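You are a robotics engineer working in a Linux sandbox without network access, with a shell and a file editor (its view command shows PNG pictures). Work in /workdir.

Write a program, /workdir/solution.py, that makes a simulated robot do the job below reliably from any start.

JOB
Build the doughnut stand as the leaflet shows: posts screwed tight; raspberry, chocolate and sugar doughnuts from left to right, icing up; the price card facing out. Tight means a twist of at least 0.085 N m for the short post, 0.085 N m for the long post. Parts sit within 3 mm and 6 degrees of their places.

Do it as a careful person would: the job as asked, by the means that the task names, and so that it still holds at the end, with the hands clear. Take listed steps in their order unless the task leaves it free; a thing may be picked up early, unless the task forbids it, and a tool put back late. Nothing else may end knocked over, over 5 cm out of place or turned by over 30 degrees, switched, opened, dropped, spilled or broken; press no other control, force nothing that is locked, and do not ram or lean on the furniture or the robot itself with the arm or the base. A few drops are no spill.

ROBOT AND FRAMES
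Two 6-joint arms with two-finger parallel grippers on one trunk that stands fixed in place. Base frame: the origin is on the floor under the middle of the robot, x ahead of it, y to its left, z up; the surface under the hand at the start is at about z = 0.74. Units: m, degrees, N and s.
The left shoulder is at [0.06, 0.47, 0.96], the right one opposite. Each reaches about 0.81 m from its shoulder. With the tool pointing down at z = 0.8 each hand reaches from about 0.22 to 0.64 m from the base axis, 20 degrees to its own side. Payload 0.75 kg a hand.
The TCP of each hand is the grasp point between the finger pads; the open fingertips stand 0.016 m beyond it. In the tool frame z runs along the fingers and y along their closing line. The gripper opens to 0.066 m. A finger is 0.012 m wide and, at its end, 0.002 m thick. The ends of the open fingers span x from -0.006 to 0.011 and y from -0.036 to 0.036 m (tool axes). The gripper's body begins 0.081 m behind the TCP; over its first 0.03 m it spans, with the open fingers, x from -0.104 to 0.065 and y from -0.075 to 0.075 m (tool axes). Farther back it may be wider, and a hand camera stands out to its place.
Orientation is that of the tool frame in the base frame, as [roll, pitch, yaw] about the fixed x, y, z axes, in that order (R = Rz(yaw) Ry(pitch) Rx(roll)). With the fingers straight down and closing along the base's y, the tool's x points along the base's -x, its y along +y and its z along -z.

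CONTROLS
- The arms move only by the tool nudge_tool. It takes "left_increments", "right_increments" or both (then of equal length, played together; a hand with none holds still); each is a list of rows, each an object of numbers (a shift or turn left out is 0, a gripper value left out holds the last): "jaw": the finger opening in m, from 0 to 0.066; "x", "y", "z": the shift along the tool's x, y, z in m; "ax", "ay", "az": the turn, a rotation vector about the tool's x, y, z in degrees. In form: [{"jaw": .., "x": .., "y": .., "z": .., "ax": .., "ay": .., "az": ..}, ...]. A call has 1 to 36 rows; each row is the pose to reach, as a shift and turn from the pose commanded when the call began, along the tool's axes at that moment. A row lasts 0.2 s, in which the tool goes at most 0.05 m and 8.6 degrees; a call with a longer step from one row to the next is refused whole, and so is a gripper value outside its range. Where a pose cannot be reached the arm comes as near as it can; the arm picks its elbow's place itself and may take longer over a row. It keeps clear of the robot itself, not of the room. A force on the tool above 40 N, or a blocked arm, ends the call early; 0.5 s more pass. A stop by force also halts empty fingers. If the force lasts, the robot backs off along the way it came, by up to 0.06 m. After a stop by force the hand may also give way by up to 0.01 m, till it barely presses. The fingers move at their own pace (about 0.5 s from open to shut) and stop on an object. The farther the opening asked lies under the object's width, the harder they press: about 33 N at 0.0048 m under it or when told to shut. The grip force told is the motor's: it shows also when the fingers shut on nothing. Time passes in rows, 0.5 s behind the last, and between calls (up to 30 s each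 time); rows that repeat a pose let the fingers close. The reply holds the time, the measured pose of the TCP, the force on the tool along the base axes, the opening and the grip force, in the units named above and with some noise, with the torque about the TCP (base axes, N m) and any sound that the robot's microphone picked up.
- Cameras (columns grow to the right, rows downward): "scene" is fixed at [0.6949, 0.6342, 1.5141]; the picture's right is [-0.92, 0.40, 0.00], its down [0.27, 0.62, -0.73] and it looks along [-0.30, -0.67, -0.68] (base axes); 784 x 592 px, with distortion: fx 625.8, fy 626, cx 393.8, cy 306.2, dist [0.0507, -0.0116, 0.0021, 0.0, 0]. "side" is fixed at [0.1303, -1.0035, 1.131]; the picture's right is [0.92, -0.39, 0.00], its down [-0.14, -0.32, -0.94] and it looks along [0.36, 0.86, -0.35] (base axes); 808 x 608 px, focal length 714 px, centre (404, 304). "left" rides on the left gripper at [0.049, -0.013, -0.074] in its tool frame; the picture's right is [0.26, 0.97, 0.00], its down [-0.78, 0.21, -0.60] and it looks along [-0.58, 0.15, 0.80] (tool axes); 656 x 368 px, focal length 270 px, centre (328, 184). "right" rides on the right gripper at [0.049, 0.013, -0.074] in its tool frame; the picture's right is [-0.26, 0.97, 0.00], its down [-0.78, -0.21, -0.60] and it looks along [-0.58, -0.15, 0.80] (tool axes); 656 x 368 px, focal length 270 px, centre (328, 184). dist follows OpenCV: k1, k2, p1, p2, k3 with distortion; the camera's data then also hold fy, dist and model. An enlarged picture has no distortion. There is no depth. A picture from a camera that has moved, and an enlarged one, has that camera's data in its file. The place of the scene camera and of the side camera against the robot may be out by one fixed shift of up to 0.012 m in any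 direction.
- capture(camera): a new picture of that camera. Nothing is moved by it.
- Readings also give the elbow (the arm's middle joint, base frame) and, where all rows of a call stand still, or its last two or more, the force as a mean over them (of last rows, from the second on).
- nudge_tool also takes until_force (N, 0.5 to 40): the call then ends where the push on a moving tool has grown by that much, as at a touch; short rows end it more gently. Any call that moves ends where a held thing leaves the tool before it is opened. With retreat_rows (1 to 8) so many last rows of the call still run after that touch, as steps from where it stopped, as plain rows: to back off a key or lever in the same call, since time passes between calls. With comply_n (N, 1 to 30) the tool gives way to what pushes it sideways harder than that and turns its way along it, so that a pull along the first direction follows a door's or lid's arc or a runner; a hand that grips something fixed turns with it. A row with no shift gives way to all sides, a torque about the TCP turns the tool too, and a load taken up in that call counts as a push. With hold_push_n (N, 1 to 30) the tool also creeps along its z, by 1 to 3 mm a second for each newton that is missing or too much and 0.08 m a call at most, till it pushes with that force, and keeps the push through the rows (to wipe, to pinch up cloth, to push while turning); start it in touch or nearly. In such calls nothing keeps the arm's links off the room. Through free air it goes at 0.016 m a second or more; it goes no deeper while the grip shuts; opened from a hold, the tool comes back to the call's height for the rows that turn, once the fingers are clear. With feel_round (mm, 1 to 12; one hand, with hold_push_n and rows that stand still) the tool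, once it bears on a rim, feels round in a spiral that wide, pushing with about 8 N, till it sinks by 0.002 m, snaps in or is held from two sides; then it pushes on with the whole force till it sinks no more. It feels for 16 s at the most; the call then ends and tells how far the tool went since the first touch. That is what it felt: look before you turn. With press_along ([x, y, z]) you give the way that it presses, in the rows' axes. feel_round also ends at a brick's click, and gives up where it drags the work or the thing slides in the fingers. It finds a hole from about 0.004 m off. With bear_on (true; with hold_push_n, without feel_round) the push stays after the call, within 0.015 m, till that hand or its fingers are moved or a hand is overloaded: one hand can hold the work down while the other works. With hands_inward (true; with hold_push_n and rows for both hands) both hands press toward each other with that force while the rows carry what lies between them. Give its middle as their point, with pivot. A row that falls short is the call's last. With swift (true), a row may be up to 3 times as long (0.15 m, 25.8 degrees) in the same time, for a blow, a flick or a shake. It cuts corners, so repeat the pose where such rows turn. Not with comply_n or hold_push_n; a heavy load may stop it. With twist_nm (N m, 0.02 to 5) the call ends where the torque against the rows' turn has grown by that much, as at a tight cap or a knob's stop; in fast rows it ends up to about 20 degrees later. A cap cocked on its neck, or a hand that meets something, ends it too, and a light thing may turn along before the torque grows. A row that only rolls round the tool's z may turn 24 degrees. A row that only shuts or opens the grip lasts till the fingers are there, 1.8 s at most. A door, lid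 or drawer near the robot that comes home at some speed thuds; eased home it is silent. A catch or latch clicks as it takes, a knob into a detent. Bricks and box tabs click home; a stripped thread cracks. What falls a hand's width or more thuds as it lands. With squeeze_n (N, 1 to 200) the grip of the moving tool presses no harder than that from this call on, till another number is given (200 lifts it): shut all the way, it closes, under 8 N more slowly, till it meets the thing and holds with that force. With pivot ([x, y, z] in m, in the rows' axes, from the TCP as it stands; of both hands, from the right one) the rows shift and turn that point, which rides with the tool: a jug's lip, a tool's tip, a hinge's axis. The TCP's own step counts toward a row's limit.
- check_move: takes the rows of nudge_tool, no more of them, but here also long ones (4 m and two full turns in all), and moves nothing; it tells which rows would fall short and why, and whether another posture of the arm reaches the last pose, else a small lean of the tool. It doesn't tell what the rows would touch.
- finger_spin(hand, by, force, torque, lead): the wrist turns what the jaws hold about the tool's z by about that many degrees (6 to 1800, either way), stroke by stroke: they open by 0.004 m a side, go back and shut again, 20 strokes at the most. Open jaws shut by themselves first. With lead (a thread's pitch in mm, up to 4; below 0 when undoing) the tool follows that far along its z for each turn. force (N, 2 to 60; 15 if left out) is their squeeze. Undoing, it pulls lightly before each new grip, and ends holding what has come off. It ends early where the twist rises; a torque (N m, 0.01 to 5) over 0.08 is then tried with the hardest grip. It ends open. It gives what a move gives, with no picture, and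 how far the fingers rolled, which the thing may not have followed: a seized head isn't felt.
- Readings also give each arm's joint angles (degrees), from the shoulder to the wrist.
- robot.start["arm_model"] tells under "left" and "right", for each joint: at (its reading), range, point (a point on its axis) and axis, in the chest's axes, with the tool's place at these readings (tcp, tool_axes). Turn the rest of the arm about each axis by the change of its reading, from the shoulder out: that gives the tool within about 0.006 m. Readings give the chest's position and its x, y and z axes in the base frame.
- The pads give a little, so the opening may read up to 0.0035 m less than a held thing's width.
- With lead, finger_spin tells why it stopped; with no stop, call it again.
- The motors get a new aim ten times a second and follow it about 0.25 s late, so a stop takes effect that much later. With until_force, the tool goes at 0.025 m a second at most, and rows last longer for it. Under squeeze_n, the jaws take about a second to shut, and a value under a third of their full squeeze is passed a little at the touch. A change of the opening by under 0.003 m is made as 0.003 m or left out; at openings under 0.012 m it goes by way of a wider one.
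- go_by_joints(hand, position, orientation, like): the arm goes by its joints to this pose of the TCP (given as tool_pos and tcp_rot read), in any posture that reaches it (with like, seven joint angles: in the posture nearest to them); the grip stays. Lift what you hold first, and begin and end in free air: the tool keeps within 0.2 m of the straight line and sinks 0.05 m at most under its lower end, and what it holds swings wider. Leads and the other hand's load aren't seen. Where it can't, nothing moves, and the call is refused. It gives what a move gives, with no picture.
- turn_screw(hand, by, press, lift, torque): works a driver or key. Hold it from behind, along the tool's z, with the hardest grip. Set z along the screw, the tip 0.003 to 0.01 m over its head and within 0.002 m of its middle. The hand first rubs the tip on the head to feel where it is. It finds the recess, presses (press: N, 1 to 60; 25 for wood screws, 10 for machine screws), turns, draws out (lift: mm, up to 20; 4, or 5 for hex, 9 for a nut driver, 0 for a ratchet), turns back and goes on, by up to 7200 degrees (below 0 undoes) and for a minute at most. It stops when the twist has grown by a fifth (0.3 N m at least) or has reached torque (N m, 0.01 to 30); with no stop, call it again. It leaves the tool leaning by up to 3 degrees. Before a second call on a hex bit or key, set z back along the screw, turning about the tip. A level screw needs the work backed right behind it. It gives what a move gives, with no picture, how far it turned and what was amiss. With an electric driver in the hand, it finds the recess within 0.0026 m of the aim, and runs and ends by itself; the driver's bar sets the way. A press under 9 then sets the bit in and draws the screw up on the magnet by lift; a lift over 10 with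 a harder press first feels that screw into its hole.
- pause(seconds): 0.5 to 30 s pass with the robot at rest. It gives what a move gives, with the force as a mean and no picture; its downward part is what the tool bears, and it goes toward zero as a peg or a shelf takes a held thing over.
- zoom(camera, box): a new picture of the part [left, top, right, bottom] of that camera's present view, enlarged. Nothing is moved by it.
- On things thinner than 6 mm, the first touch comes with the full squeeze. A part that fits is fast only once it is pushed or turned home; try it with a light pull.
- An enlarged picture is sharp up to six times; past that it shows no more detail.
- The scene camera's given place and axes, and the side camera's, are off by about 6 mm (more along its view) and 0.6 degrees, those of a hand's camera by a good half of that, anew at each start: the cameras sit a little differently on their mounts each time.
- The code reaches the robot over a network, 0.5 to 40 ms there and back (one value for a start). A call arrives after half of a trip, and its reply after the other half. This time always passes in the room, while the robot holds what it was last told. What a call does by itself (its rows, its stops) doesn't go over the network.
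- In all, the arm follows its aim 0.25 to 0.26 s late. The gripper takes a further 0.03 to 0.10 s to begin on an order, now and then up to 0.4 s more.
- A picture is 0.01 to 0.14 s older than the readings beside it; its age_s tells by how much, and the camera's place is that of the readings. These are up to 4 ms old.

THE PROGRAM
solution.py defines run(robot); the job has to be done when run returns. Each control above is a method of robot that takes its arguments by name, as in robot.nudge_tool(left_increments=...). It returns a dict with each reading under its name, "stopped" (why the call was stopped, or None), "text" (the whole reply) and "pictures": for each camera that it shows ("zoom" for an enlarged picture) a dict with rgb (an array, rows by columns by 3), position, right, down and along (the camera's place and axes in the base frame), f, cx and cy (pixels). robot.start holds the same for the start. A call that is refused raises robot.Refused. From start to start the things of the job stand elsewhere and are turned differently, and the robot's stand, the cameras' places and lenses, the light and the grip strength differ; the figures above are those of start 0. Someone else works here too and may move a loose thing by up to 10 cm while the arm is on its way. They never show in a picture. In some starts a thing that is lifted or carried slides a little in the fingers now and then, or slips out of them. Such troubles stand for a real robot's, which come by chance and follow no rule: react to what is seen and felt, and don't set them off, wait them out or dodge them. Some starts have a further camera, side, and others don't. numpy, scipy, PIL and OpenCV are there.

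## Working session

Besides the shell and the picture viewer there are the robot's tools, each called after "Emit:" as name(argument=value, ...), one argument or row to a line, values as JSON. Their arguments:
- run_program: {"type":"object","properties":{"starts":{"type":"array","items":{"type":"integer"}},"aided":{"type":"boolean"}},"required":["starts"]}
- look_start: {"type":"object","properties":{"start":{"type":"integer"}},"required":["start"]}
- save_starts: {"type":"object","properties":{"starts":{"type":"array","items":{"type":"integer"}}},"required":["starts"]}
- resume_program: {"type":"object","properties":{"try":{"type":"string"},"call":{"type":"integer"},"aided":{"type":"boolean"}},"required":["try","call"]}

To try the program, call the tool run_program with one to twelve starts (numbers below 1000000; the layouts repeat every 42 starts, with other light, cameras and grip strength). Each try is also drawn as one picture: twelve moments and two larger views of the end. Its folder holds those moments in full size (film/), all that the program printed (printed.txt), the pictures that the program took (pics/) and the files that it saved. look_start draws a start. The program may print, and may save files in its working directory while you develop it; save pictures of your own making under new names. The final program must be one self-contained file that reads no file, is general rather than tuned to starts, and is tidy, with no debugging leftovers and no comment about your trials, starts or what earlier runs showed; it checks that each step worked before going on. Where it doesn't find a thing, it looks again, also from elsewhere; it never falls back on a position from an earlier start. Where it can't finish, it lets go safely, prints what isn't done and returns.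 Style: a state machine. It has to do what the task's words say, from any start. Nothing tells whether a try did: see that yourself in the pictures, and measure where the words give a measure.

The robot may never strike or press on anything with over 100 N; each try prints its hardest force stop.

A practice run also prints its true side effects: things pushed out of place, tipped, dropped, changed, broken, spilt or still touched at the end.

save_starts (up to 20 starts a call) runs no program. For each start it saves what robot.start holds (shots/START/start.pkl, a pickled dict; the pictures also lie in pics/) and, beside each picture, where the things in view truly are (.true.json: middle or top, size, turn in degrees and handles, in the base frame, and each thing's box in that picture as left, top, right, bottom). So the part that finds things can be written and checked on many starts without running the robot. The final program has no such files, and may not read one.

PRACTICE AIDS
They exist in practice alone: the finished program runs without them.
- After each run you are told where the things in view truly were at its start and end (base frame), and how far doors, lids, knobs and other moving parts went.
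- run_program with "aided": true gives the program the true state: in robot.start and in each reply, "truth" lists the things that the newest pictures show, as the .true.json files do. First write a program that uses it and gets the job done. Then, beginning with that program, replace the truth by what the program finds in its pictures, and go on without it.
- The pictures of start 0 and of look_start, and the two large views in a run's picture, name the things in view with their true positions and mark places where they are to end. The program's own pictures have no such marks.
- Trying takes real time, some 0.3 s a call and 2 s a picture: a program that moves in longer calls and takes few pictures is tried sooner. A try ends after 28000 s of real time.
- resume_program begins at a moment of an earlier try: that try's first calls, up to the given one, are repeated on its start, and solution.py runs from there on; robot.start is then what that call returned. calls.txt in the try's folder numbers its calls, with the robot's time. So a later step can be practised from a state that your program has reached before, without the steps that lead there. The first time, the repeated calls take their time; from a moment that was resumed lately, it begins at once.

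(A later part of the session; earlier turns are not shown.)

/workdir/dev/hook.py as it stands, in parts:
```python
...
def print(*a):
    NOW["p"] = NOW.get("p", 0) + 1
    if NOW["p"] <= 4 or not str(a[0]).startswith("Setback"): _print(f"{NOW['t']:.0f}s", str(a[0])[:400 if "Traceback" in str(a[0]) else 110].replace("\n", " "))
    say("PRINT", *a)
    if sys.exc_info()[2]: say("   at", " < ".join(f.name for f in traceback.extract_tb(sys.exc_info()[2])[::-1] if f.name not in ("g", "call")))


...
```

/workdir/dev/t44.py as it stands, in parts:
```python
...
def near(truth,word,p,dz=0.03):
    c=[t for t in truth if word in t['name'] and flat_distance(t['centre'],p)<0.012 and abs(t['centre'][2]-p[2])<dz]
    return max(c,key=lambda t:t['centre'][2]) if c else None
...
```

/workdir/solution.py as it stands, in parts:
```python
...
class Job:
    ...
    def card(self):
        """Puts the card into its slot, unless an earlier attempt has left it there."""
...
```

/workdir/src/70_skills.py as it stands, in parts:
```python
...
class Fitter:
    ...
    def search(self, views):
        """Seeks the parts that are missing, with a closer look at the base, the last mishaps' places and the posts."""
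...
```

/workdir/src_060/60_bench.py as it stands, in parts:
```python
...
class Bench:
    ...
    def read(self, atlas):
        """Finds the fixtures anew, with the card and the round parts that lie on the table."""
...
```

View /workdir/runs/060_start32/film.png

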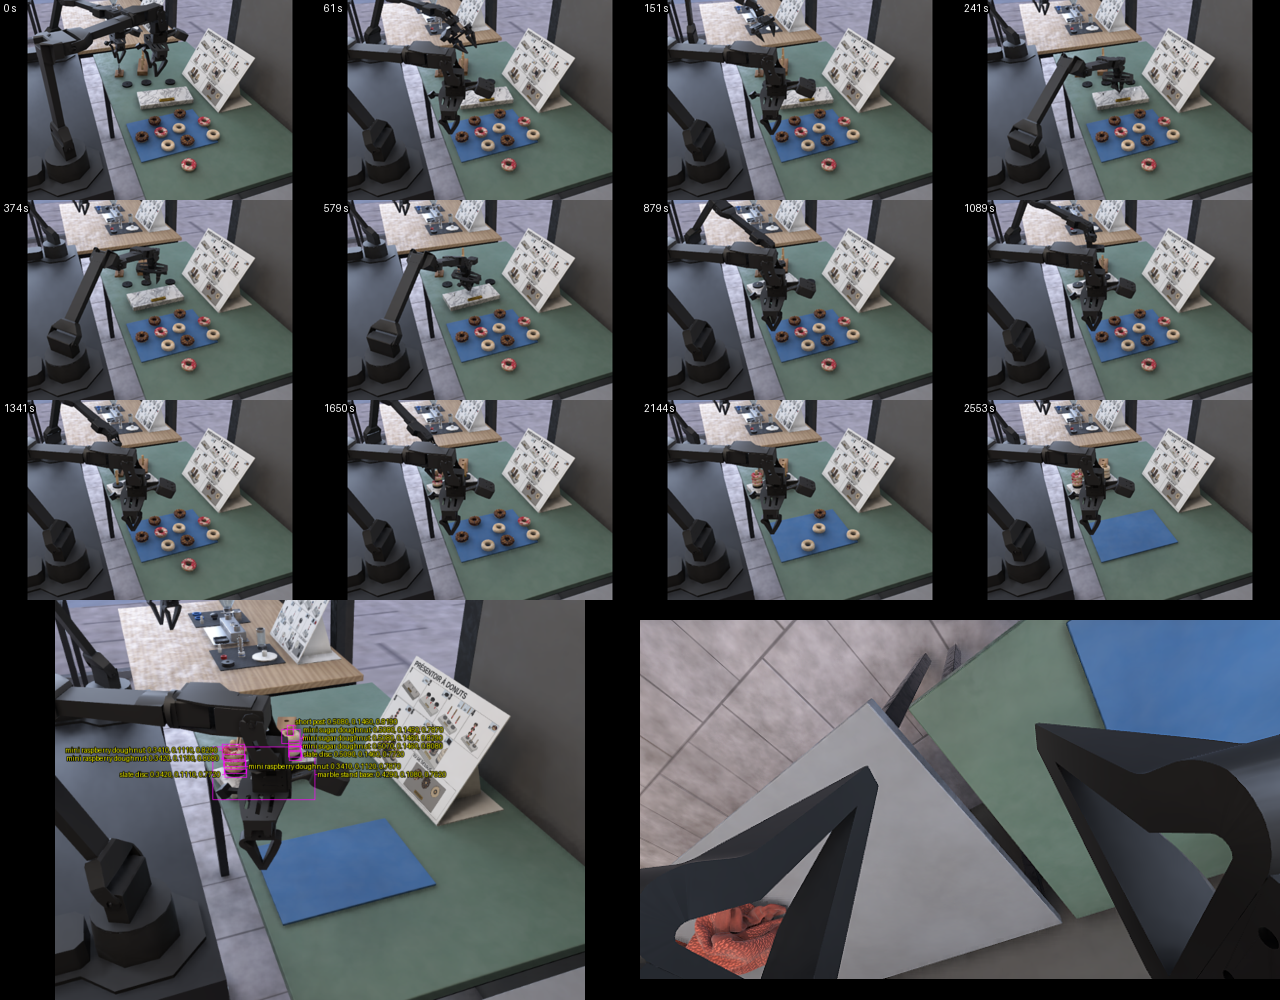

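```bash
cd /workdir; for d in runs/05[3-9]* runs/04[1-9]*; do [ -f $d/trace.txt ] || continue; python3 - $d <<'EOF'
import sys,re
d=sys.argv[1];T=open(d+'/trace.txt').read().splitlines()
out=[];pk=[]
hand=None
for i,l in enumerate(T):
    m=re.search(r' pick (\w+) (disc|short|long|card)',l)
    if ' pick ' in l: hand=m and m.group(1)
    if 'picked True' in l and hand: pk.append(hand[0]+l.split()[-1])
    if ' tighten ' in l: out.append('|')
    if 'roll 50' in l:
        tw=re.search(r"twist_nm': ([\d.]+)",l).group(1)
        out.append('.' if 'True' in l else tw[2:]+'@'+l.split()[-1])
if out: print(d[5:],''.join(out),' '.join(sorted(set(p[:3] for p in pk))))
EOF
done
```

```text
054_start42 |085@32.8|.085@33.2|085@33.5 l32 l33 r33
054_start44 |..085@23.8|..085@23.7|085@24.0 l23 l24
054_start47 |085@33.2|085@33.2|085@33.0 l32 l33 r32
054_start54 |.085@21.8|.......085@22.0|.085@22.4 l20 l21 l22 r21
054_start55 |.085@33.2|085@33.4|..085@32.9 l32 l33
054_start58 |085@33.7|085@32.9|085@32.9 l32 l33
054_start59 |..085@32.9|085@32.4|085@33.4 l32 l33 r32
054_start72 |085@28.1|085@27.8|085@28.0 l27 l28 r27 r28
055_start55 |..085@32.8|085@33.2|085@33.3 l32 l33 r32
055_start58 |085@32.9|085@32.4|| l32 l33
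055_start85 |....085@22.7|.....085@23.2|.085@23.6 l22 l23
055_start87 |........085@20.8|....085@21.0|............07@20.9 l20 l21 r20 r21
055_start88 |085@32.3|085@33.6|085@32.9 l32 l33
055_start91 |.085@32.8|085@32.7|.085@33.0 l32 l33
055_start93 |085@32.8|085@33.1|085@32.7 l32 l33
055_start94 |.085@33.0|085@33.0|085@32.8 l32 l33
057_start61 |.085@26.0|085@26.1|085@26.0 l25 l26
057_start62 |085@23.1|085@23.3|085@23.0 l22 l23 r22 r23
057_start65 |085@33.3|085@33.5|085@33.0 l32 l33
057_start66 |.....085@23.8|...085@24.2|.......085@24.5 l23 l24
057_start67 |085@31.9|085@32.5|085@31.7 l31 l32 r31
057_start68 |.085@27.9|085@28.1|085@27.6 l27 l28
057_start69 |.085@32.8|.085@32.6|085@33.0 l32 l33
057_start71 |085@25.3|085@25.0|085@25.2 l24 l25
058_start71 |.085@24.6|085@24.8|085@25.0 l24 l25
058_start73 |085@25.4|.085@24.9|...085@24.8 l24 l25 r24
058_start84 |085@33.3|085@33.4|.085@33.0 l32 l33 r32 r33
058_start86 |085@24.8|.085@24.4|085@24.9 l24 l25
058_start89 |....085@28.2|085@27.6|085@28.2 l27 l28 r28
058_start92 |085@33.0|085@33.0|085@33.4 l32 l33 r32 r33
058_start95 |085@33.6|||085@33.3|085@33.2 l32 l33
058_start96 |.085@21.3|.085@20.6|.085@21.4 l20 l21 r21
059_start100 |.085@27.9|.....085@27.8|.085@28.0 l27 l28
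059_start101 |085@33.0|085@32.9|085@32.9 l32 l33 r32
059_start86 |085@24.9|085@24.8|085@25.0 l24 l25
059_start92 |085@33.4|.085@33.2|085@32.9 l32 l33 r32 r33
059_start96 |..085@21.5|085@20.8|.....085@21.2 l20 l21 r21
059_start97 |.085@26.5|085@26.4|085@26.1 l25 l26 r26
059_start98 |085@33.5|.085@32.8|085@32.8 l32 l33
059_start99 |...085@22.3|085@22.1|....085@22.0 l21 l22 r21 r22
041_start51 |.085@32.8|085@33.0|085@32.5 l32 l33
041_start52 |...085@25.9|085@25.7|085@25.1 l25 l26
041_start63 |||085@33.0|.085@32.8|.085@33.0 l32 l33 r33
045_start102 |085@33.8|085@33.5|.085@33.1 l32 l33 r32
045_start42 |085@32.9|085@33.2|.085@32.9 l32 l33 r33
045_start50 |.........085@20.7|..085@21.2|.085@21.6 l20 l21 r20 r21
045_start56 |085@32.8|...085@32.6|085@33.0 l32 l33
045_start60 |..085@29.7|085@29.7|085@29.6 l29 l30 r29
045_start64 |085@28.1|....085@27.8|085@28.0 l27 l28 r27
045_start70 |...085@22.4|085@21.9|....085@21.8 l21 l22
045_start90 |.085@32.3|.085@31.5|085@32.6 l31 l32
049_start42 |085@32.8|085@32.6|.085@33.6 l32 l33 r32 r33
049_start45 |...085@28.3|085@28.1|085@27.8 l27 l28 r27 r28
049_start46 |||.085@33.1|085@32.8|085@33.0 l32 l33 r33
049_start48 |............07@23.7|...085@23.1|.............055@23.2 l22 l23
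049_start49 |085@33.3|.085@32.9|085@33.0 l32 l33
049_start53 |085@28.2|085@28.0|085@28.1 l27 l28
049_start56 |085@32.8|085@32.7|085@32.7 l32 l33
049_start57 |085@32.9|085@33.1|085@33.1 l32 l33 r33
```

Emit:
run_program(
  starts=[37,38,39,40,41],
)

```text
start 37: the program ran to its end; ended at 1980 s after 1266 calls; force stops 0; side effects: none; picture: runs/061_start37/film.png
truly, at the start (base frame, m): marble stand base middle [0.537, 0.016, 0.762], turned -98.0 degrees; price card middle [0.357, 0.294, 0.775], turned -66.0 degrees; slate disc middle [0.381, 0.092, 0.744], turned 111.0 degrees; mini raspberry doughnut middle [0.435, -0.296, 0.756], turned 87.0 degrees; mini raspberry doughnut middle [0.635, -0.308, 0.756], turned 73.0 degrees; mini raspberry doughnut middle [0.461, -0.504, 0.75], turned 9.0 degrees; slate disc middle [0.526, 0.248, 0.744], turned -83.0 degrees; mini chocolate doughnut middle [0.344, -0.33, 0.756], turned 140.0 degrees; mini chocolate doughnut middle [0.583, -0.216, 0.756], turned -73.0 degrees; mini chocolate doughnut middle [0.516, -0.386, 0.756], turned 62.0 degrees; mini chocolate doughnut middle [0.44, -0.212, 0.756], turned 129.0 degrees; slate disc middle [0.536, 0.42, 0.744], turned -63.0 degrees; mini sugar doughnut middle [0.431, -0.381, 0.756], turned -164.0 degrees; mini sugar doughnut middle [0.728, -0.426, 0.75], turned -61.0 degrees; mini sugar doughnut middle [0.52, -0.301, 0.756], turned -30.0 degrees; short post middle [0.67, 0.302, 0.79], turned -82.0 degrees
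truly, at the end (base frame, m): marble stand base middle [0.405, 0.063, 0.762], turned -123.0 degrees; price card middle [0.365, 0.089, 0.791], turned -123.0 degrees; slate disc middle [0.47, 0.122, 0.772], turned 78.0 degrees; mini raspberry doughnut middle [0.47, 0.123, 0.787], turned 105.0 degrees; mini raspberry doughnut middle [0.47, 0.122, 0.829], turned 90.0 degrees; mini raspberry doughnut middle [0.47, 0.122, 0.808], turned 127.0 degrees; slate disc middle [0.377, -0.02, 0.772], turned -76.0 degrees; mini chocolate doughnut middle [0.423, 0.052, 0.808], turned -110.0 degrees; mini chocolate doughnut middle [0.424, 0.051, 0.787], turned -66.0 degrees; mini chocolate doughnut middle [0.424, 0.051, 0.829], turned 92.0 degrees; mini chocolate doughnut middle [0.424, 0.052, 0.85], turned -160.0 degrees; slate disc middle [0.424, 0.051, 0.772], turned -116.0 degrees; mini sugar doughnut middle [0.376, -0.022, 0.787], turned -154.0 degrees; mini sugar doughnut middle [0.378, -0.018, 0.829], turned -25.0 degrees; mini sugar doughnut middle [0.377, -0.02, 0.808], turned 1.0 degrees; short post middle [0.47, 0.122, 0.819], turned -151.0 degrees
Setback in PLACE_BASE: the disc is not where it was
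Setback in DOUGHNUTS: the right arm was stopped: stopped in row 9 (right hand): the held thing left the tool; the commanded pose is now the measured one
The doughnut stand is built.

start 38: the program ran to its end; ended at 2148 s after 1395 calls; force stops 0; side effects: none; picture: runs/061_start38/film.png
truly, at the start (base frame, m): marble stand base middle [0.52, 0.118, 0.762], turned -94.0 degrees; price card middle [0.435, 0.409, 0.775], turned -81.0 degrees; slate disc middle [0.425, 0.312, 0.744], turned -91.0 degrees; mini raspberry doughnut middle [0.483, -0.181, 0.756], turned 90.0 degrees; mini raspberry doughnut middle [0.68, -0.154, 0.756], turned 27.0 degrees; mini raspberry doughnut middle [0.505, -0.375, 0.75], turned 8.0 degrees; slate disc middle [0.611, 0.527, 0.744], turned -24.0 degrees; mini chocolate doughnut middle [0.398, -0.181, 0.756], turned -69.0 degrees; mini chocolate doughnut middle [0.568, -0.096, 0.756], turned -2.0 degrees; mini chocolate doughnut middle [0.568, -0.266, 0.756], turned 65.0 degrees; mini chocolate doughnut middle [0.483, -0.096, 0.756], turned 132.0 degrees; slate disc middle [0.495, 0.524, 0.744], turned -76.0 degrees; mini sugar doughnut middle [0.483, -0.266, 0.756], turned -161.0 degrees; mini sugar doughnut middle [0.767, -0.322, 0.75], turned -20.0 degrees; mini sugar doughnut middle [0.568, -0.181, 0.756], turned -27.0 degrees; short post middle [0.569, 0.367, 0.79], turned -79.0 degrees
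truly, at the end (base frame, m): marble stand base middle [0.463, 0.139, 0.762], turned -119.0 degrees; price card middle [0.421, 0.163, 0.791], turned -119.0 degrees; slate disc middle [0.441, 0.055, 0.772], turned -50.0 degrees; mini raspberry doughnut middle [0.523, 0.204, 0.787], turned 92.0 degrees; mini raspberry doughnut middle [0.523, 0.203, 0.829], turned -48.0 degrees; mini raspberry doughnut middle [0.523, 0.203, 0.808], turned 25.0 degrees; slate disc middle [0.482, 0.129, 0.772], turned -72.0 degrees; mini chocolate doughnut middle [0.482, 0.131, 0.808], turned 27.0 degrees; mini chocolate doughnut middle [0.483, 0.13, 0.85], turned 35.0 degrees; mini chocolate doughnut middle [0.482, 0.129, 0.829], turned 127.0 degrees; mini chocolate doughnut middle [0.482, 0.127, 0.787], turned -127.0 degrees; slate disc middle [0.523, 0.204, 0.772], turned -164.0 degrees; mini sugar doughnut middle [0.441, 0.055, 0.808], turned -56.0 degrees; mini sugar doughnut middle [0.441, 0.055, 0.829], turned 22.0 degrees; mini sugar doughnut middle [0.442, 0.055, 0.787], turned -19.0 degrees; short post middle [0.523, 0.203, 0.819], turned -148.0 degrees
Setback in DOUGHNUTS: the raspberry is not where it was
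Setback in DOUGHNUTS: the left arm was stopped: stopped in row 10 (left hand): the held thing left the tool; the commanded pose is now the measured one
The doughnut stand is built.

start 39: the program ran to its end; ended at 1691 s after 1094 calls; force stops 0; side effects: none; picture: runs/061_start39/film.png
truly, at the start (base frame, m): marble stand base middle [0.413, -0.037, 0.762], turned -89.0 degrees; price card middle [0.356, 0.179, 0.775], turned -93.0 degrees; slate disc middle [0.397, 0.341, 0.744], turned 24.0 degrees; mini raspberry doughnut middle [0.421, -0.362, 0.756], turned 80.0 degrees; mini raspberry doughnut middle [0.612, -0.38, 0.756], turned 84.0 degrees; mini raspberry doughnut middle [0.322, -0.431, 0.756], turned -146.0 degrees; slate disc middle [0.537, -0.05, 0.744], turned -146.0 degrees; mini chocolate doughnut middle [0.337, -0.347, 0.756], turned -79.0 degrees; mini chocolate doughnut middle [0.52, -0.294, 0.756], turned -12.0 degrees; mini chocolate doughnut middle [0.489, -0.461, 0.756], turned 55.0 degrees; mini chocolate doughnut middle [0.436, -0.279, 0.756], turned 122.0 degrees; slate disc middle [0.279, 0.01, 0.744], turned 111.0 degrees; mini sugar doughnut middle [0.406, -0.446, 0.756], turned -171.0 degrees; mini sugar doughnut middle [0.62, -0.52, 0.754], turned -18.0 degrees; mini sugar doughnut middle [0.505, -0.377, 0.756], turned -37.0 degrees; short post middle [0.524, 0.223, 0.79], turned -121.0 degrees
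truly, at the end (base frame, m): marble stand base middle [0.326, -0.016, 0.762], turned -86.0 degrees; price card middle [0.278, -0.02, 0.791], turned -86.0 degrees; slate disc middle [0.342, 0.07, 0.772], turned -12.0 degrees; mini raspberry doughnut middle [0.343, 0.069, 0.829], turned 90.0 degrees; mini raspberry doughnut middle [0.343, 0.069, 0.787], turned 118.0 degrees; mini raspberry doughnut middle [0.342, 0.07, 0.808], turned -23.0 degrees; slate disc middle [0.352, -0.1, 0.772], turned -133.0 degrees; mini chocolate doughnut middle [0.348, -0.016, 0.808], turned -46.0 degrees; mini chocolate doughnut middle [0.348, -0.014, 0.85], turned 3.0 degrees; mini chocolate doughnut middle [0.347, -0.016, 0.829], turned 107.0 degrees; mini chocolate doughnut middle [0.347, -0.014, 0.787], turned 136.0 degrees; slate disc middle [0.348, -0.014, 0.772], turned 77.0 degrees; mini sugar doughnut middle [0.354, -0.101, 0.808], turned -98.0 degrees; mini sugar doughnut middle [0.353, -0.1, 0.829], turned 76.0 degrees; mini sugar doughnut middle [0.353, -0.101, 0.787], turned 17.0 degrees; short post middle [0.343, 0.07, 0.819], turned -177.0 degrees
The doughnut stand is built.

start 40: the program ran to its end; ended at 1865 s after 1198 calls; force stops 0; side effects: none; picture: runs/061_start40/film.png
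truly, at the start (base frame, m): marble stand base middle [0.459, -0.029, 0.762], turned -3.0 degrees; price card middle [0.399, 0.392, 0.775], turned -68.0 degrees; slate disc middle [0.452, 0.122, 0.744], turned -53.0 degrees; mini raspberry doughnut middle [0.412, -0.291, 0.756], turned 96.0 degrees; mini raspberry doughnut middle [0.625, -0.283, 0.756], turned -170.0 degrees; mini raspberry doughnut middle [0.319, -0.422, 0.756], turned -128.0 degrees; slate disc middle [0.391, 0.531, 0.744], turned -14.0 degrees; mini chocolate doughnut middle [0.327, -0.299, 0.756], turned -63.0 degrees; mini chocolate doughnut middle [0.525, -0.194, 0.756], turned 159.0 degrees; mini chocolate doughnut middle [0.504, -0.367, 0.756], turned 71.0 degrees; mini chocolate doughnut middle [0.404, -0.206, 0.756], turned 138.0 degrees; slate disc middle [0.431, 0.27, 0.744], turned 133.0 degrees; mini sugar doughnut middle [0.42, -0.375, 0.756], turned -155.0 degrees; mini sugar doughnut middle [0.589, -0.359, 0.756], turned -88.0 degrees; mini sugar doughnut middle [0.496, -0.283, 0.756], turned -21.0 degrees; short post middle [0.554, 0.351, 0.79], turned -79.0 degrees
truly, at the end (base frame, m): marble stand base middle [0.406, 0.078, 0.762], turned 8.0 degrees; price card middle [0.412, 0.031, 0.791], turned 8.0 degrees; slate disc middle [0.487, 0.112, 0.772], turned -131.0 degrees; mini raspberry doughnut middle [0.319, 0.088, 0.808], turned 127.0 degrees; mini raspberry doughnut middle [0.319, 0.088, 0.829], turned -121.0 degrees; mini raspberry doughnut middle [0.319, 0.088, 0.787], turned -142.0 degrees; slate disc middle [0.319, 0.088, 0.772], turned -76.0 degrees; mini chocolate doughnut middle [0.403, 0.1, 0.808], turned -86.0 degrees; mini chocolate doughnut middle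 [0.403, 0.1, 0.829], turned -145.0 degrees; mini chocolate doughnut middle [0.403, 0.099, 0.85], turned 71.0 degrees; mini chocolate doughnut middle [0.403, 0.099, 0.787], turned 105.0 degrees; slate disc middle [0.403, 0.099, 0.772], turned 71.0 degrees; mini sugar doughnut middle [0.487, 0.111, 0.808], turned -177.0 degrees; mini sugar doughnut middle [0.487, 0.112, 0.829], turned -88.0 degrees; mini sugar doughnut middle [0.487, 0.112, 0.787], turned -42.0 degrees; short post middle [0.487, 0.112, 0.819], turned 170.0 degrees
The doughnut stand is built.

start 41: the program ran to its end; ended at 1575 s after 1032 calls; force stops 0; side effects: none; picture: runs/061_start41/film.png
truly, at the start (base frame, m): marble stand base middle [0.447, 0.028, 0.762], turned -94.0 degrees; price card middle [0.29, 0.318, 0.775], turned -100.0 degrees; slate disc middle [0.581, 0.215, 0.744], turned -27.0 degrees; mini raspberry doughnut middle [0.43, -0.318, 0.756], turned 96.0 degrees; mini raspberry doughnut middle [0.6, -0.279, 0.756], turned -88.0 degrees; mini raspberry doughnut middle [0.324, -0.457, 0.755], turned 46.0 degrees; slate disc middle [0.32, 0.15, 0.744], turned -91.0 degrees; mini chocolate doughnut middle [0.345, -0.326, 0.756], turned -63.0 degrees; mini chocolate doughnut middle [0.506, -0.225, 0.756], turned 4.0 degrees; mini chocolate doughnut middle [0.523, -0.394, 0.756], turned 71.0 degrees; mini chocolate doughnut middle [0.421, -0.233, 0.756], turned 138.0 degrees; slate disc middle [0.658, 0.341, 0.744], turned -108.0 degrees; mini sugar doughnut middle [0.438, -0.402, 0.756], turned -155.0 degrees; mini sugar doughnut middle [0.729, -0.266, 0.75], turned 23.0 degrees; mini sugar doughnut middle [0.514, -0.31, 0.756], turned -21.0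 degrees; short post middle [0.447, 0.373, 0.79], turned -65.0 degrees
truly, at the end (base frame, m): marble stand base middle [0.393, 0.067, 0.762], turned -117.0 degrees; price card middle [0.35, 0.09, 0.791], turned -117.0 degrees; slate disc middle [0.412, 0.057, 0.772], turned -49.0 degrees; mini raspberry doughnut middle [0.451, 0.133, 0.787], turned 131.0 degrees; mini raspberry doughnut middle [0.452, 0.133, 0.829], turned -44.0 degrees; mini raspberry doughnut middle [0.451, 0.132, 0.808], turned 75.0 degrees; slate disc middle [0.45, 0.133, 0.772], turned -138.0 degrees; mini chocolate doughnut middle [0.413, 0.056, 0.85], turned 11.0 degrees; mini chocolate doughnut middle [0.412, 0.058, 0.829], turned 8.0 degrees; mini chocolate doughnut middle [0.412, 0.057, 0.787], turned 95.0 degrees; mini chocolate doughnut middle [0.411, 0.056, 0.808], turned 163.0 degrees; slate disc middle [0.373, -0.019, 0.772], turned -106.0 degrees; mini sugar doughnut middle [0.372, -0.019, 0.787], turned -132.0 degrees; mini sugar doughnut middle [0.374, -0.018, 0.829], turned -21.0 degrees; mini sugar doughnut middle [0.374, -0.019, 0.808], turned 12.0 degrees; short post middle [0.451, 0.133, 0.819], turned -120.0 degrees
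The doughnut stand is built.
```

```bash
cd /workdir; cp solution.py dev/solution_060.txt; cat > dev/measure.py <<'EOF'
import numpy as np
def measure(name,base,card,discs,rasp,choc,sugar,post):
    pts=lambda s:np.array(s,float).reshape(-1,2)
    discs=pts(discs);local=np.array([[-85,22],[0,22],[85,22]],float)
    def place(p,l):
        a=np.radians(p[2]);return p[:2]+l@np.array([[np.cos(a),np.sin(a)],[-np.sin(a),np.cos(a)]])
    from scipy.optimize import least_squares
    base=np.array(base,float)
    def res(p):
        s=place(p,local);near=lambda q:s[np.linalg.norm(s-q,axis=1).argmin()]-q
        return np.r_[(p-base)/0.3,np.concatenate([near(d) for d in discs])/0.5,near(np.array(post))/0.3]
    p=least_squares(res,base).x;s=place(p,local)
    f=lambda a:' '.join('%.1f'%x for x in a)
    offs=[np.linalg.norm(pts(r)-s[i],axis=1) for i,r in enumerate((rasp,choc,sugar))]
    print(name,'disc',f(np.linalg.norm(s[:,None]-discs,axis=2).min(1)),'| rasp',f(offs[0]),'| choc',f(offs[1]),'| sugar',f(offs[2]),'| card %.1f yaw %.0f'%(np.linalg.norm(place(p,np.array([0,-48.]))-card[:2]),card[2]-p[2]),'| worst %.1f'%np.concatenate(offs).max())
if __name__=='__main__':
    measure(32,(429,108,12),(439,60,12),(509,146,425,129,342,111),(342,113,341,111,341,112),(425,129,426,130,425,130,425,129),(507,146,508,146,508,145),(508,146))
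    measure(33,(376,33,-89),(328,33,-88),(396,119,400,-51,397,35),(396,119,395,120,397,119),(398,34,398,33,397,35,398,35),(400,-52,401,-49,400,-50),(396,119))
    measure(34,(386,49,89),(434,48,89),(362,-35,364,50,366,135),(362,-38,363,-36,364,-35),(365,49,365,50,364,49,363,49),(367,134,366,135,367,136),(363,-36))
    measure(35,(422,191,-14),(410,145,-14),(345,232,509,192,427,212),(344,233,345,233,344,233),(428,212,427,214,428,214,426,212),(510,192,510,192,511,191),(510,192))
    measure(36,(385,76,56),(425,49,56),(320,17,367,87,414,159),(318,16,320,17,319,18),(367,88,367,88,366,89,368,88),(415,158,415,159,415,159),(414,159))
    measure(37,(405,63,-123),(365,89,-123),(470,122,377,-20,424,51),(470,123,470,122,470,122),(423,52,424,51,424,51,424,52),(376,-22,378,-18,377,-20),(470,122))
    measure(38,(463,139,-119),(421,163,-119),(441,55,482,129,523,204),(523,204,523,203,523,203),(482,131,483,130,482,129,482,127),(441,55,441,55,442,55),(523,203))
    measure(39,(326,-16,-86),(278,-20,-86),(342,70,352,-100,348,-14),(343,69,343,69,342,70),(348,-16,348,-14,347,-16,347,-14),(354,-101,353,-100,353,-101),(343,70))
    measure(40,(406,78,8),(412,31,8),(487,112,319,88,403,99),(319,88,319,88,319,88),(403,100,403,100,403,99,403,99),(487,111,487,112,487,112),(487,112))
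    measure(41,(393,67,-117),(350,90,-117),(412,57,450,133,373,-19),(451,133,452,133,451,132),(413,56,412,58,412,57,411,56),(372,-19,374,-18,374,-19),(451,133))
EOF
python3 dev/measure.py; ls runs/061_start37/pics | tail -12; ls runs/061_start37/film; ls dev/x*.py; grep -l "squeeze" dev/x*.py
```

```text
32 disc 0.8 0.1 0.9 | rasp 1.4 1.0 0.7 | choc 0.1 1.5 1.0 0.1 | sugar 1.1 0.3 1.3 | card 0.4 yaw 0 | worst 1.5
33 disc 0.1 1.3 0.3 | rasp 0.1 1.4 1.0 | choc 0.2 1.0 1.3 1.1 | sugar 1.0 2.4 1.1 | card 0.6 yaw 1 | worst 2.4
34 disc 0.8 0.6 0.6 | rasp 2.6 0.6 1.4 | choc 1.0 1.0 0.5 1.3 | sugar 1.4 0.6 2.0 | card 0.3 yaw 0 | worst 2.6
35 disc 0.5 0.3 0.8 | rasp 0.9 0.7 0.9 | choc 0.8 1.8 2.0 1.2 | sugar 0.2 0.2 1.6 | card 1.0 yaw -0 | worst 2.0
36 disc 0.3 1.0 0.2 | rasp 2.2 0.3 1.1 | choc 0.1 0.1 1.3 1.1 | sugar 1.3 1.1 1.1 | card 0.3 yaw -0 | worst 2.2
37 disc 0.1 0.5 0.2 | rasp 0.9 0.1 0.1 | choc 1.2 0.5 0.5 1.2 | sugar 2.1 2.4 0.2 | card 0.2 yaw 0 | worst 2.4
38 disc 0.8 0.2 0.7 | rasp 0.8 0.2 0.2 | choc 2.2 1.5 0.2 1.8 | sugar 0.7 0.7 1.2 | card 0.5 yaw -0 | worst 2.2
39 disc 0.7 0.8 1.0 | rasp 1.2 1.2 0.7 | choc 1.3 0.8 1.5 1.1 | sugar 1.8 0.4 1.4 | card 1.1 yaw 1 | worst 1.8
40 disc 0.4 0.8 0.2 | rasp 0.4 0.4 0.4 | choc 0.2 0.2 0.8 0.8 | sugar 0.9 0.2 0.2 | card 1.0 yaw -0 | worst 0.9
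41 disc 0.8 0.2 0.7 | rasp 0.3 1.2 0.9 | choc 1.3 0.9 0.2 1.6 | sugar 1.7 0.7 0.5 | card 1.1 yaw -0 | worst 1.7
972_right.json
972_right.png
981_right.json
981_right.png
989_right.json
989_right.png
991_right.json
991_right.png
993_right.json
993_right.png
998_right.json
998_right.png
00_0s.png
01_54s.png
02_112s.png
03_193s.png
04_303s.png
05_478s.png
06_657s.png
07_858s.png
08_1063s.png
09_1314s.png
10_1618s.png
11_1980s.png
dev/x0.py
dev/x1.py
dev/x2.py
dev/x3.py
dev/x4.py
dev/x5.py
dev/x6.py
dev/x7.py
dev/x_base.py
dev/x_drop.py
dev/x_flip.py
dev/x_probe.py
dev/x_ring.py
dev/x_tq.py
dev/x_tq2.py
dev/xrel.py
dev/xtq.py
dev/x_ring.py
dev/x_tq.py
dev/xrel.py
```

```bash
cd /workdir; cat > dev/ends.py <<'EOF'
import glob,os,sys,cv2,numpy as np
rows=[]
for d in sorted(sum((glob.glob(f'/workdir/runs/{a}_*') for a in sys.argv[2:]),[])):
    ps=sorted(glob.glob(d+'/pics/*.png'),key=lambda p:int(os.path.basename(p).split('_')[0]))[-5:]
    ims=[cv2.resize(cv2.imread(p)[:330,110:546],(380,288)) for p in ps]
    cv2.putText(ims[0],d.split('start')[-1],(5,28),0,1,(0,255,255),2)
    rows.append(np.hstack(ims))
cv2.imwrite(sys.argv[1],np.vstack(rows))
EOF
python3 dev/ends.py out/ends60.png 060; python3 dev/ends.py out/ends61.png 061; cat dev/x_tq.py; cat dev/x_tq2.py
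```

```text
def post_rig(robot, stud):
    job = restore(robot, SNAP); f = job.fitter; b = job.bench
    place = f.reach_for_post(stud); arm = f.arm; Y = []
    def yaw():
        p = [x for x in NOW["truth"] if "post" in x["name"] and "centre" in x and flat_distance(x["centre"], place) < 0.025]
        if p: Y.append(p[0]["yaw"])
        return round(np.unwrap(Y, period=360)[0] - np.unwrap(Y, period=360)[-1])
    def tq(): return round(100 * arm.reply[arm.hand + "_torque"][2])
    yaw()
    return job, f, arm, place, yaw, tq


def body(robot):
    job, f, arm, place, yaw, tq = post_rig(robot, 0)
    while yaw() < 1340:
        gripped = f.take_post(place - yaw() / 360 * THREAD_PITCH * UP); f.bear_on_post(gripped, 0.0015)
        for _ in range(4):
            if yaw() < 1340: arm.roll(min(75, 1350 - yaw()))
            if NOW["n"] > 150: return
    place = place - THREAD_TURNS * THREAD_PITCH * UP
    def regrip(start, squeeze=200, jaw=0.03, dz=0.0, shut=True):
        arm.grip(jaw, rows=4); p = place + dz * UP
        arm.roll(start - arm.side * arm.q[5])
        arm.settle(pose(p, tool_rotation(heading(-arm.tool[:3, 0]))), level=0.001, height=0.0015, tries=3)
        if shut: arm.grip(0.0, squeeze, rows=7)
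    def loosen():
        for _ in range(3):
            y = yaw(); regrip(40); arm.roll(-max(y - 1355, 10) - 2, pace=8)
            if yaw() < 1365: break
        return yaw()
    out = []
    for th in (0.02, 0.02, 0.03, 0.04, 0.05, 0.06, 0.07, 0.08):
        regrip(-100); done = arm.roll(40, pace=1.2, twist_nm=th); out.append(f"{th}{'.' if done else 'X'}{yaw()}")
    _print("thresholds", *out, arm.reply[arm.hand + "_grip_force"])
    for k in range(3):
        out = [loosen()]; regrip(-100 + 60 * k)
        for _ in range(24):
            arm.roll(2, pace=3); out.append(f"{yaw() - 1300}/{tq()}")
        for _ in range(3):
            arm.take_reading(robot.pause(seconds=1.0)); out.append(f"p{tq()}")
        _print("steps", *out)
    out = [loosen()]
    for n in (3, 6, 10, 14, 18, 200):
        regrip(-100, n); g = arm.reply[arm.hand + "_grip_force"]; arm.roll(40, pace=5); out.append(f"{g}:{yaw()}")
    _print("squeeze", *out)
    def about_vertical(deg, speed):
        T = arm.tool; c = np.r_[place[:2], 0]
        arm.follow([arm.joints_for(pose(c, rot_z(-a)) @ pose(-c) @ T) for a in np.arange(speed, deg + 0.1, speed)], learn=False)
    def swift():
        regrip(-140); arm.sync(); arm.nudge([(0, 0, 0, 0, 0, a) for a in (25, 50, 75, 100, 125, 150)], swift=True)
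    def slam():
        regrip(-150, jaw=WIDE_OPEN, shut=False); arm.jaw = 0.0; arm.roll(230, pace=23.5, squeeze_n=200)
    def wedge():
        regrip(-60); arm.line(arm.tool @ pose(PAD) @ from_twist((0, 0, 0, 7, 0, 0)) @ pose(-PAD), learn=False); about_vertical(30, 4)
    def aside():
        regrip(-60); arm.line(arm.tool @ pose((0, 0.005, 0)), learn=False); arm.roll(30, pace=4)
    def deep():
        regrip(-60, dz=-0.03); arm.roll(60, pace=8)
    def long_slow():
        regrip(-140); arm.roll(70, pace=2); arm.roll(210, pace=6)
    for trick in (swift, slam, aside, deep, long_slow, wedge):
        out = [trick.__name__, loosen()]
        try:
            regrip(-100); arm.roll(75); out.append(yaw())
            for _ in range(4):
                trick(); out.append(f"{yaw()}/{tq()}/{arm.opening * 1e3:.1f}")
        except (Setback, robot.Refused) as e: out.append(str(e)[:100])
        _print(*out)
run = dev_main(body)

def body(robot):
    job = restore(robot, SNAP); f = job.fitter; arm = f.arm; arm.command = None
    place = arm.tool[:3, 3].copy(); Y = []
    arm.sync()
    def yaw():
        p = [x for x in NOW["truth"] if "post" in x["name"] and "centre" in x and flat_distance(x["centre"], place) < 0.025]
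        b = [x for x in NOW["truth"] if "base" in x["name"]]
        if p: Y.append(p[0]["yaw"] - b[0]["yaw"])
        return 1352 + round(np.unwrap(Y, period=360)[0] - np.unwrap(Y, period=360)[-1])
    def regrip(start):
        arm.grip(0.03, rows=4)
        arm.roll(start - arm.side * arm.q[5])
        arm.settle(pose(place, tool_rotation(heading(-arm.tool[:3, 0]))), level=0.001, height=0.0015, tries=3)
        arm.grip(0.0, 200, rows=5)
    def flick(angles, **k):
        command = arm.command
        arm.nudge([(0, 0, 0, 0, 0, a) for a in angles], swift=True, **k)
        arm.command = None if arm.reply["stopped"] else command + np.eye(6)[5] * arm.side * angles[-1]
    yaw(); arm.roll(58); _print("start", yaw(), arm.opening)
    for angles in PLAN:
        regrip(-120); y = yaw(); t = NOW["t"]
        try: flick(angles, twist_nm=0.085)
        except robot.Refused as e: _print("refused", str(e)[:150]); continue
        out = [angles, y, yaw(), "dt %.1f" % (NOW["t"] - t), str(arm.reply["stopped"])[:40], arm.reply.get("sound"), arm.opening]
        for _ in range(4):
            regrip(40); flick((-20, -40)); out.append(yaw())
            if yaw() < 1430: break
        _print(*out)
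        if yaw() > 1430: break
        regrip(-100); arm.roll(1410 - yaw(), pace=5)
run = dev_main(body)
PLAN = [(12, 24, 36, 48, 60, 72), (36, 72), (24, 48, 72), (72,)]
```

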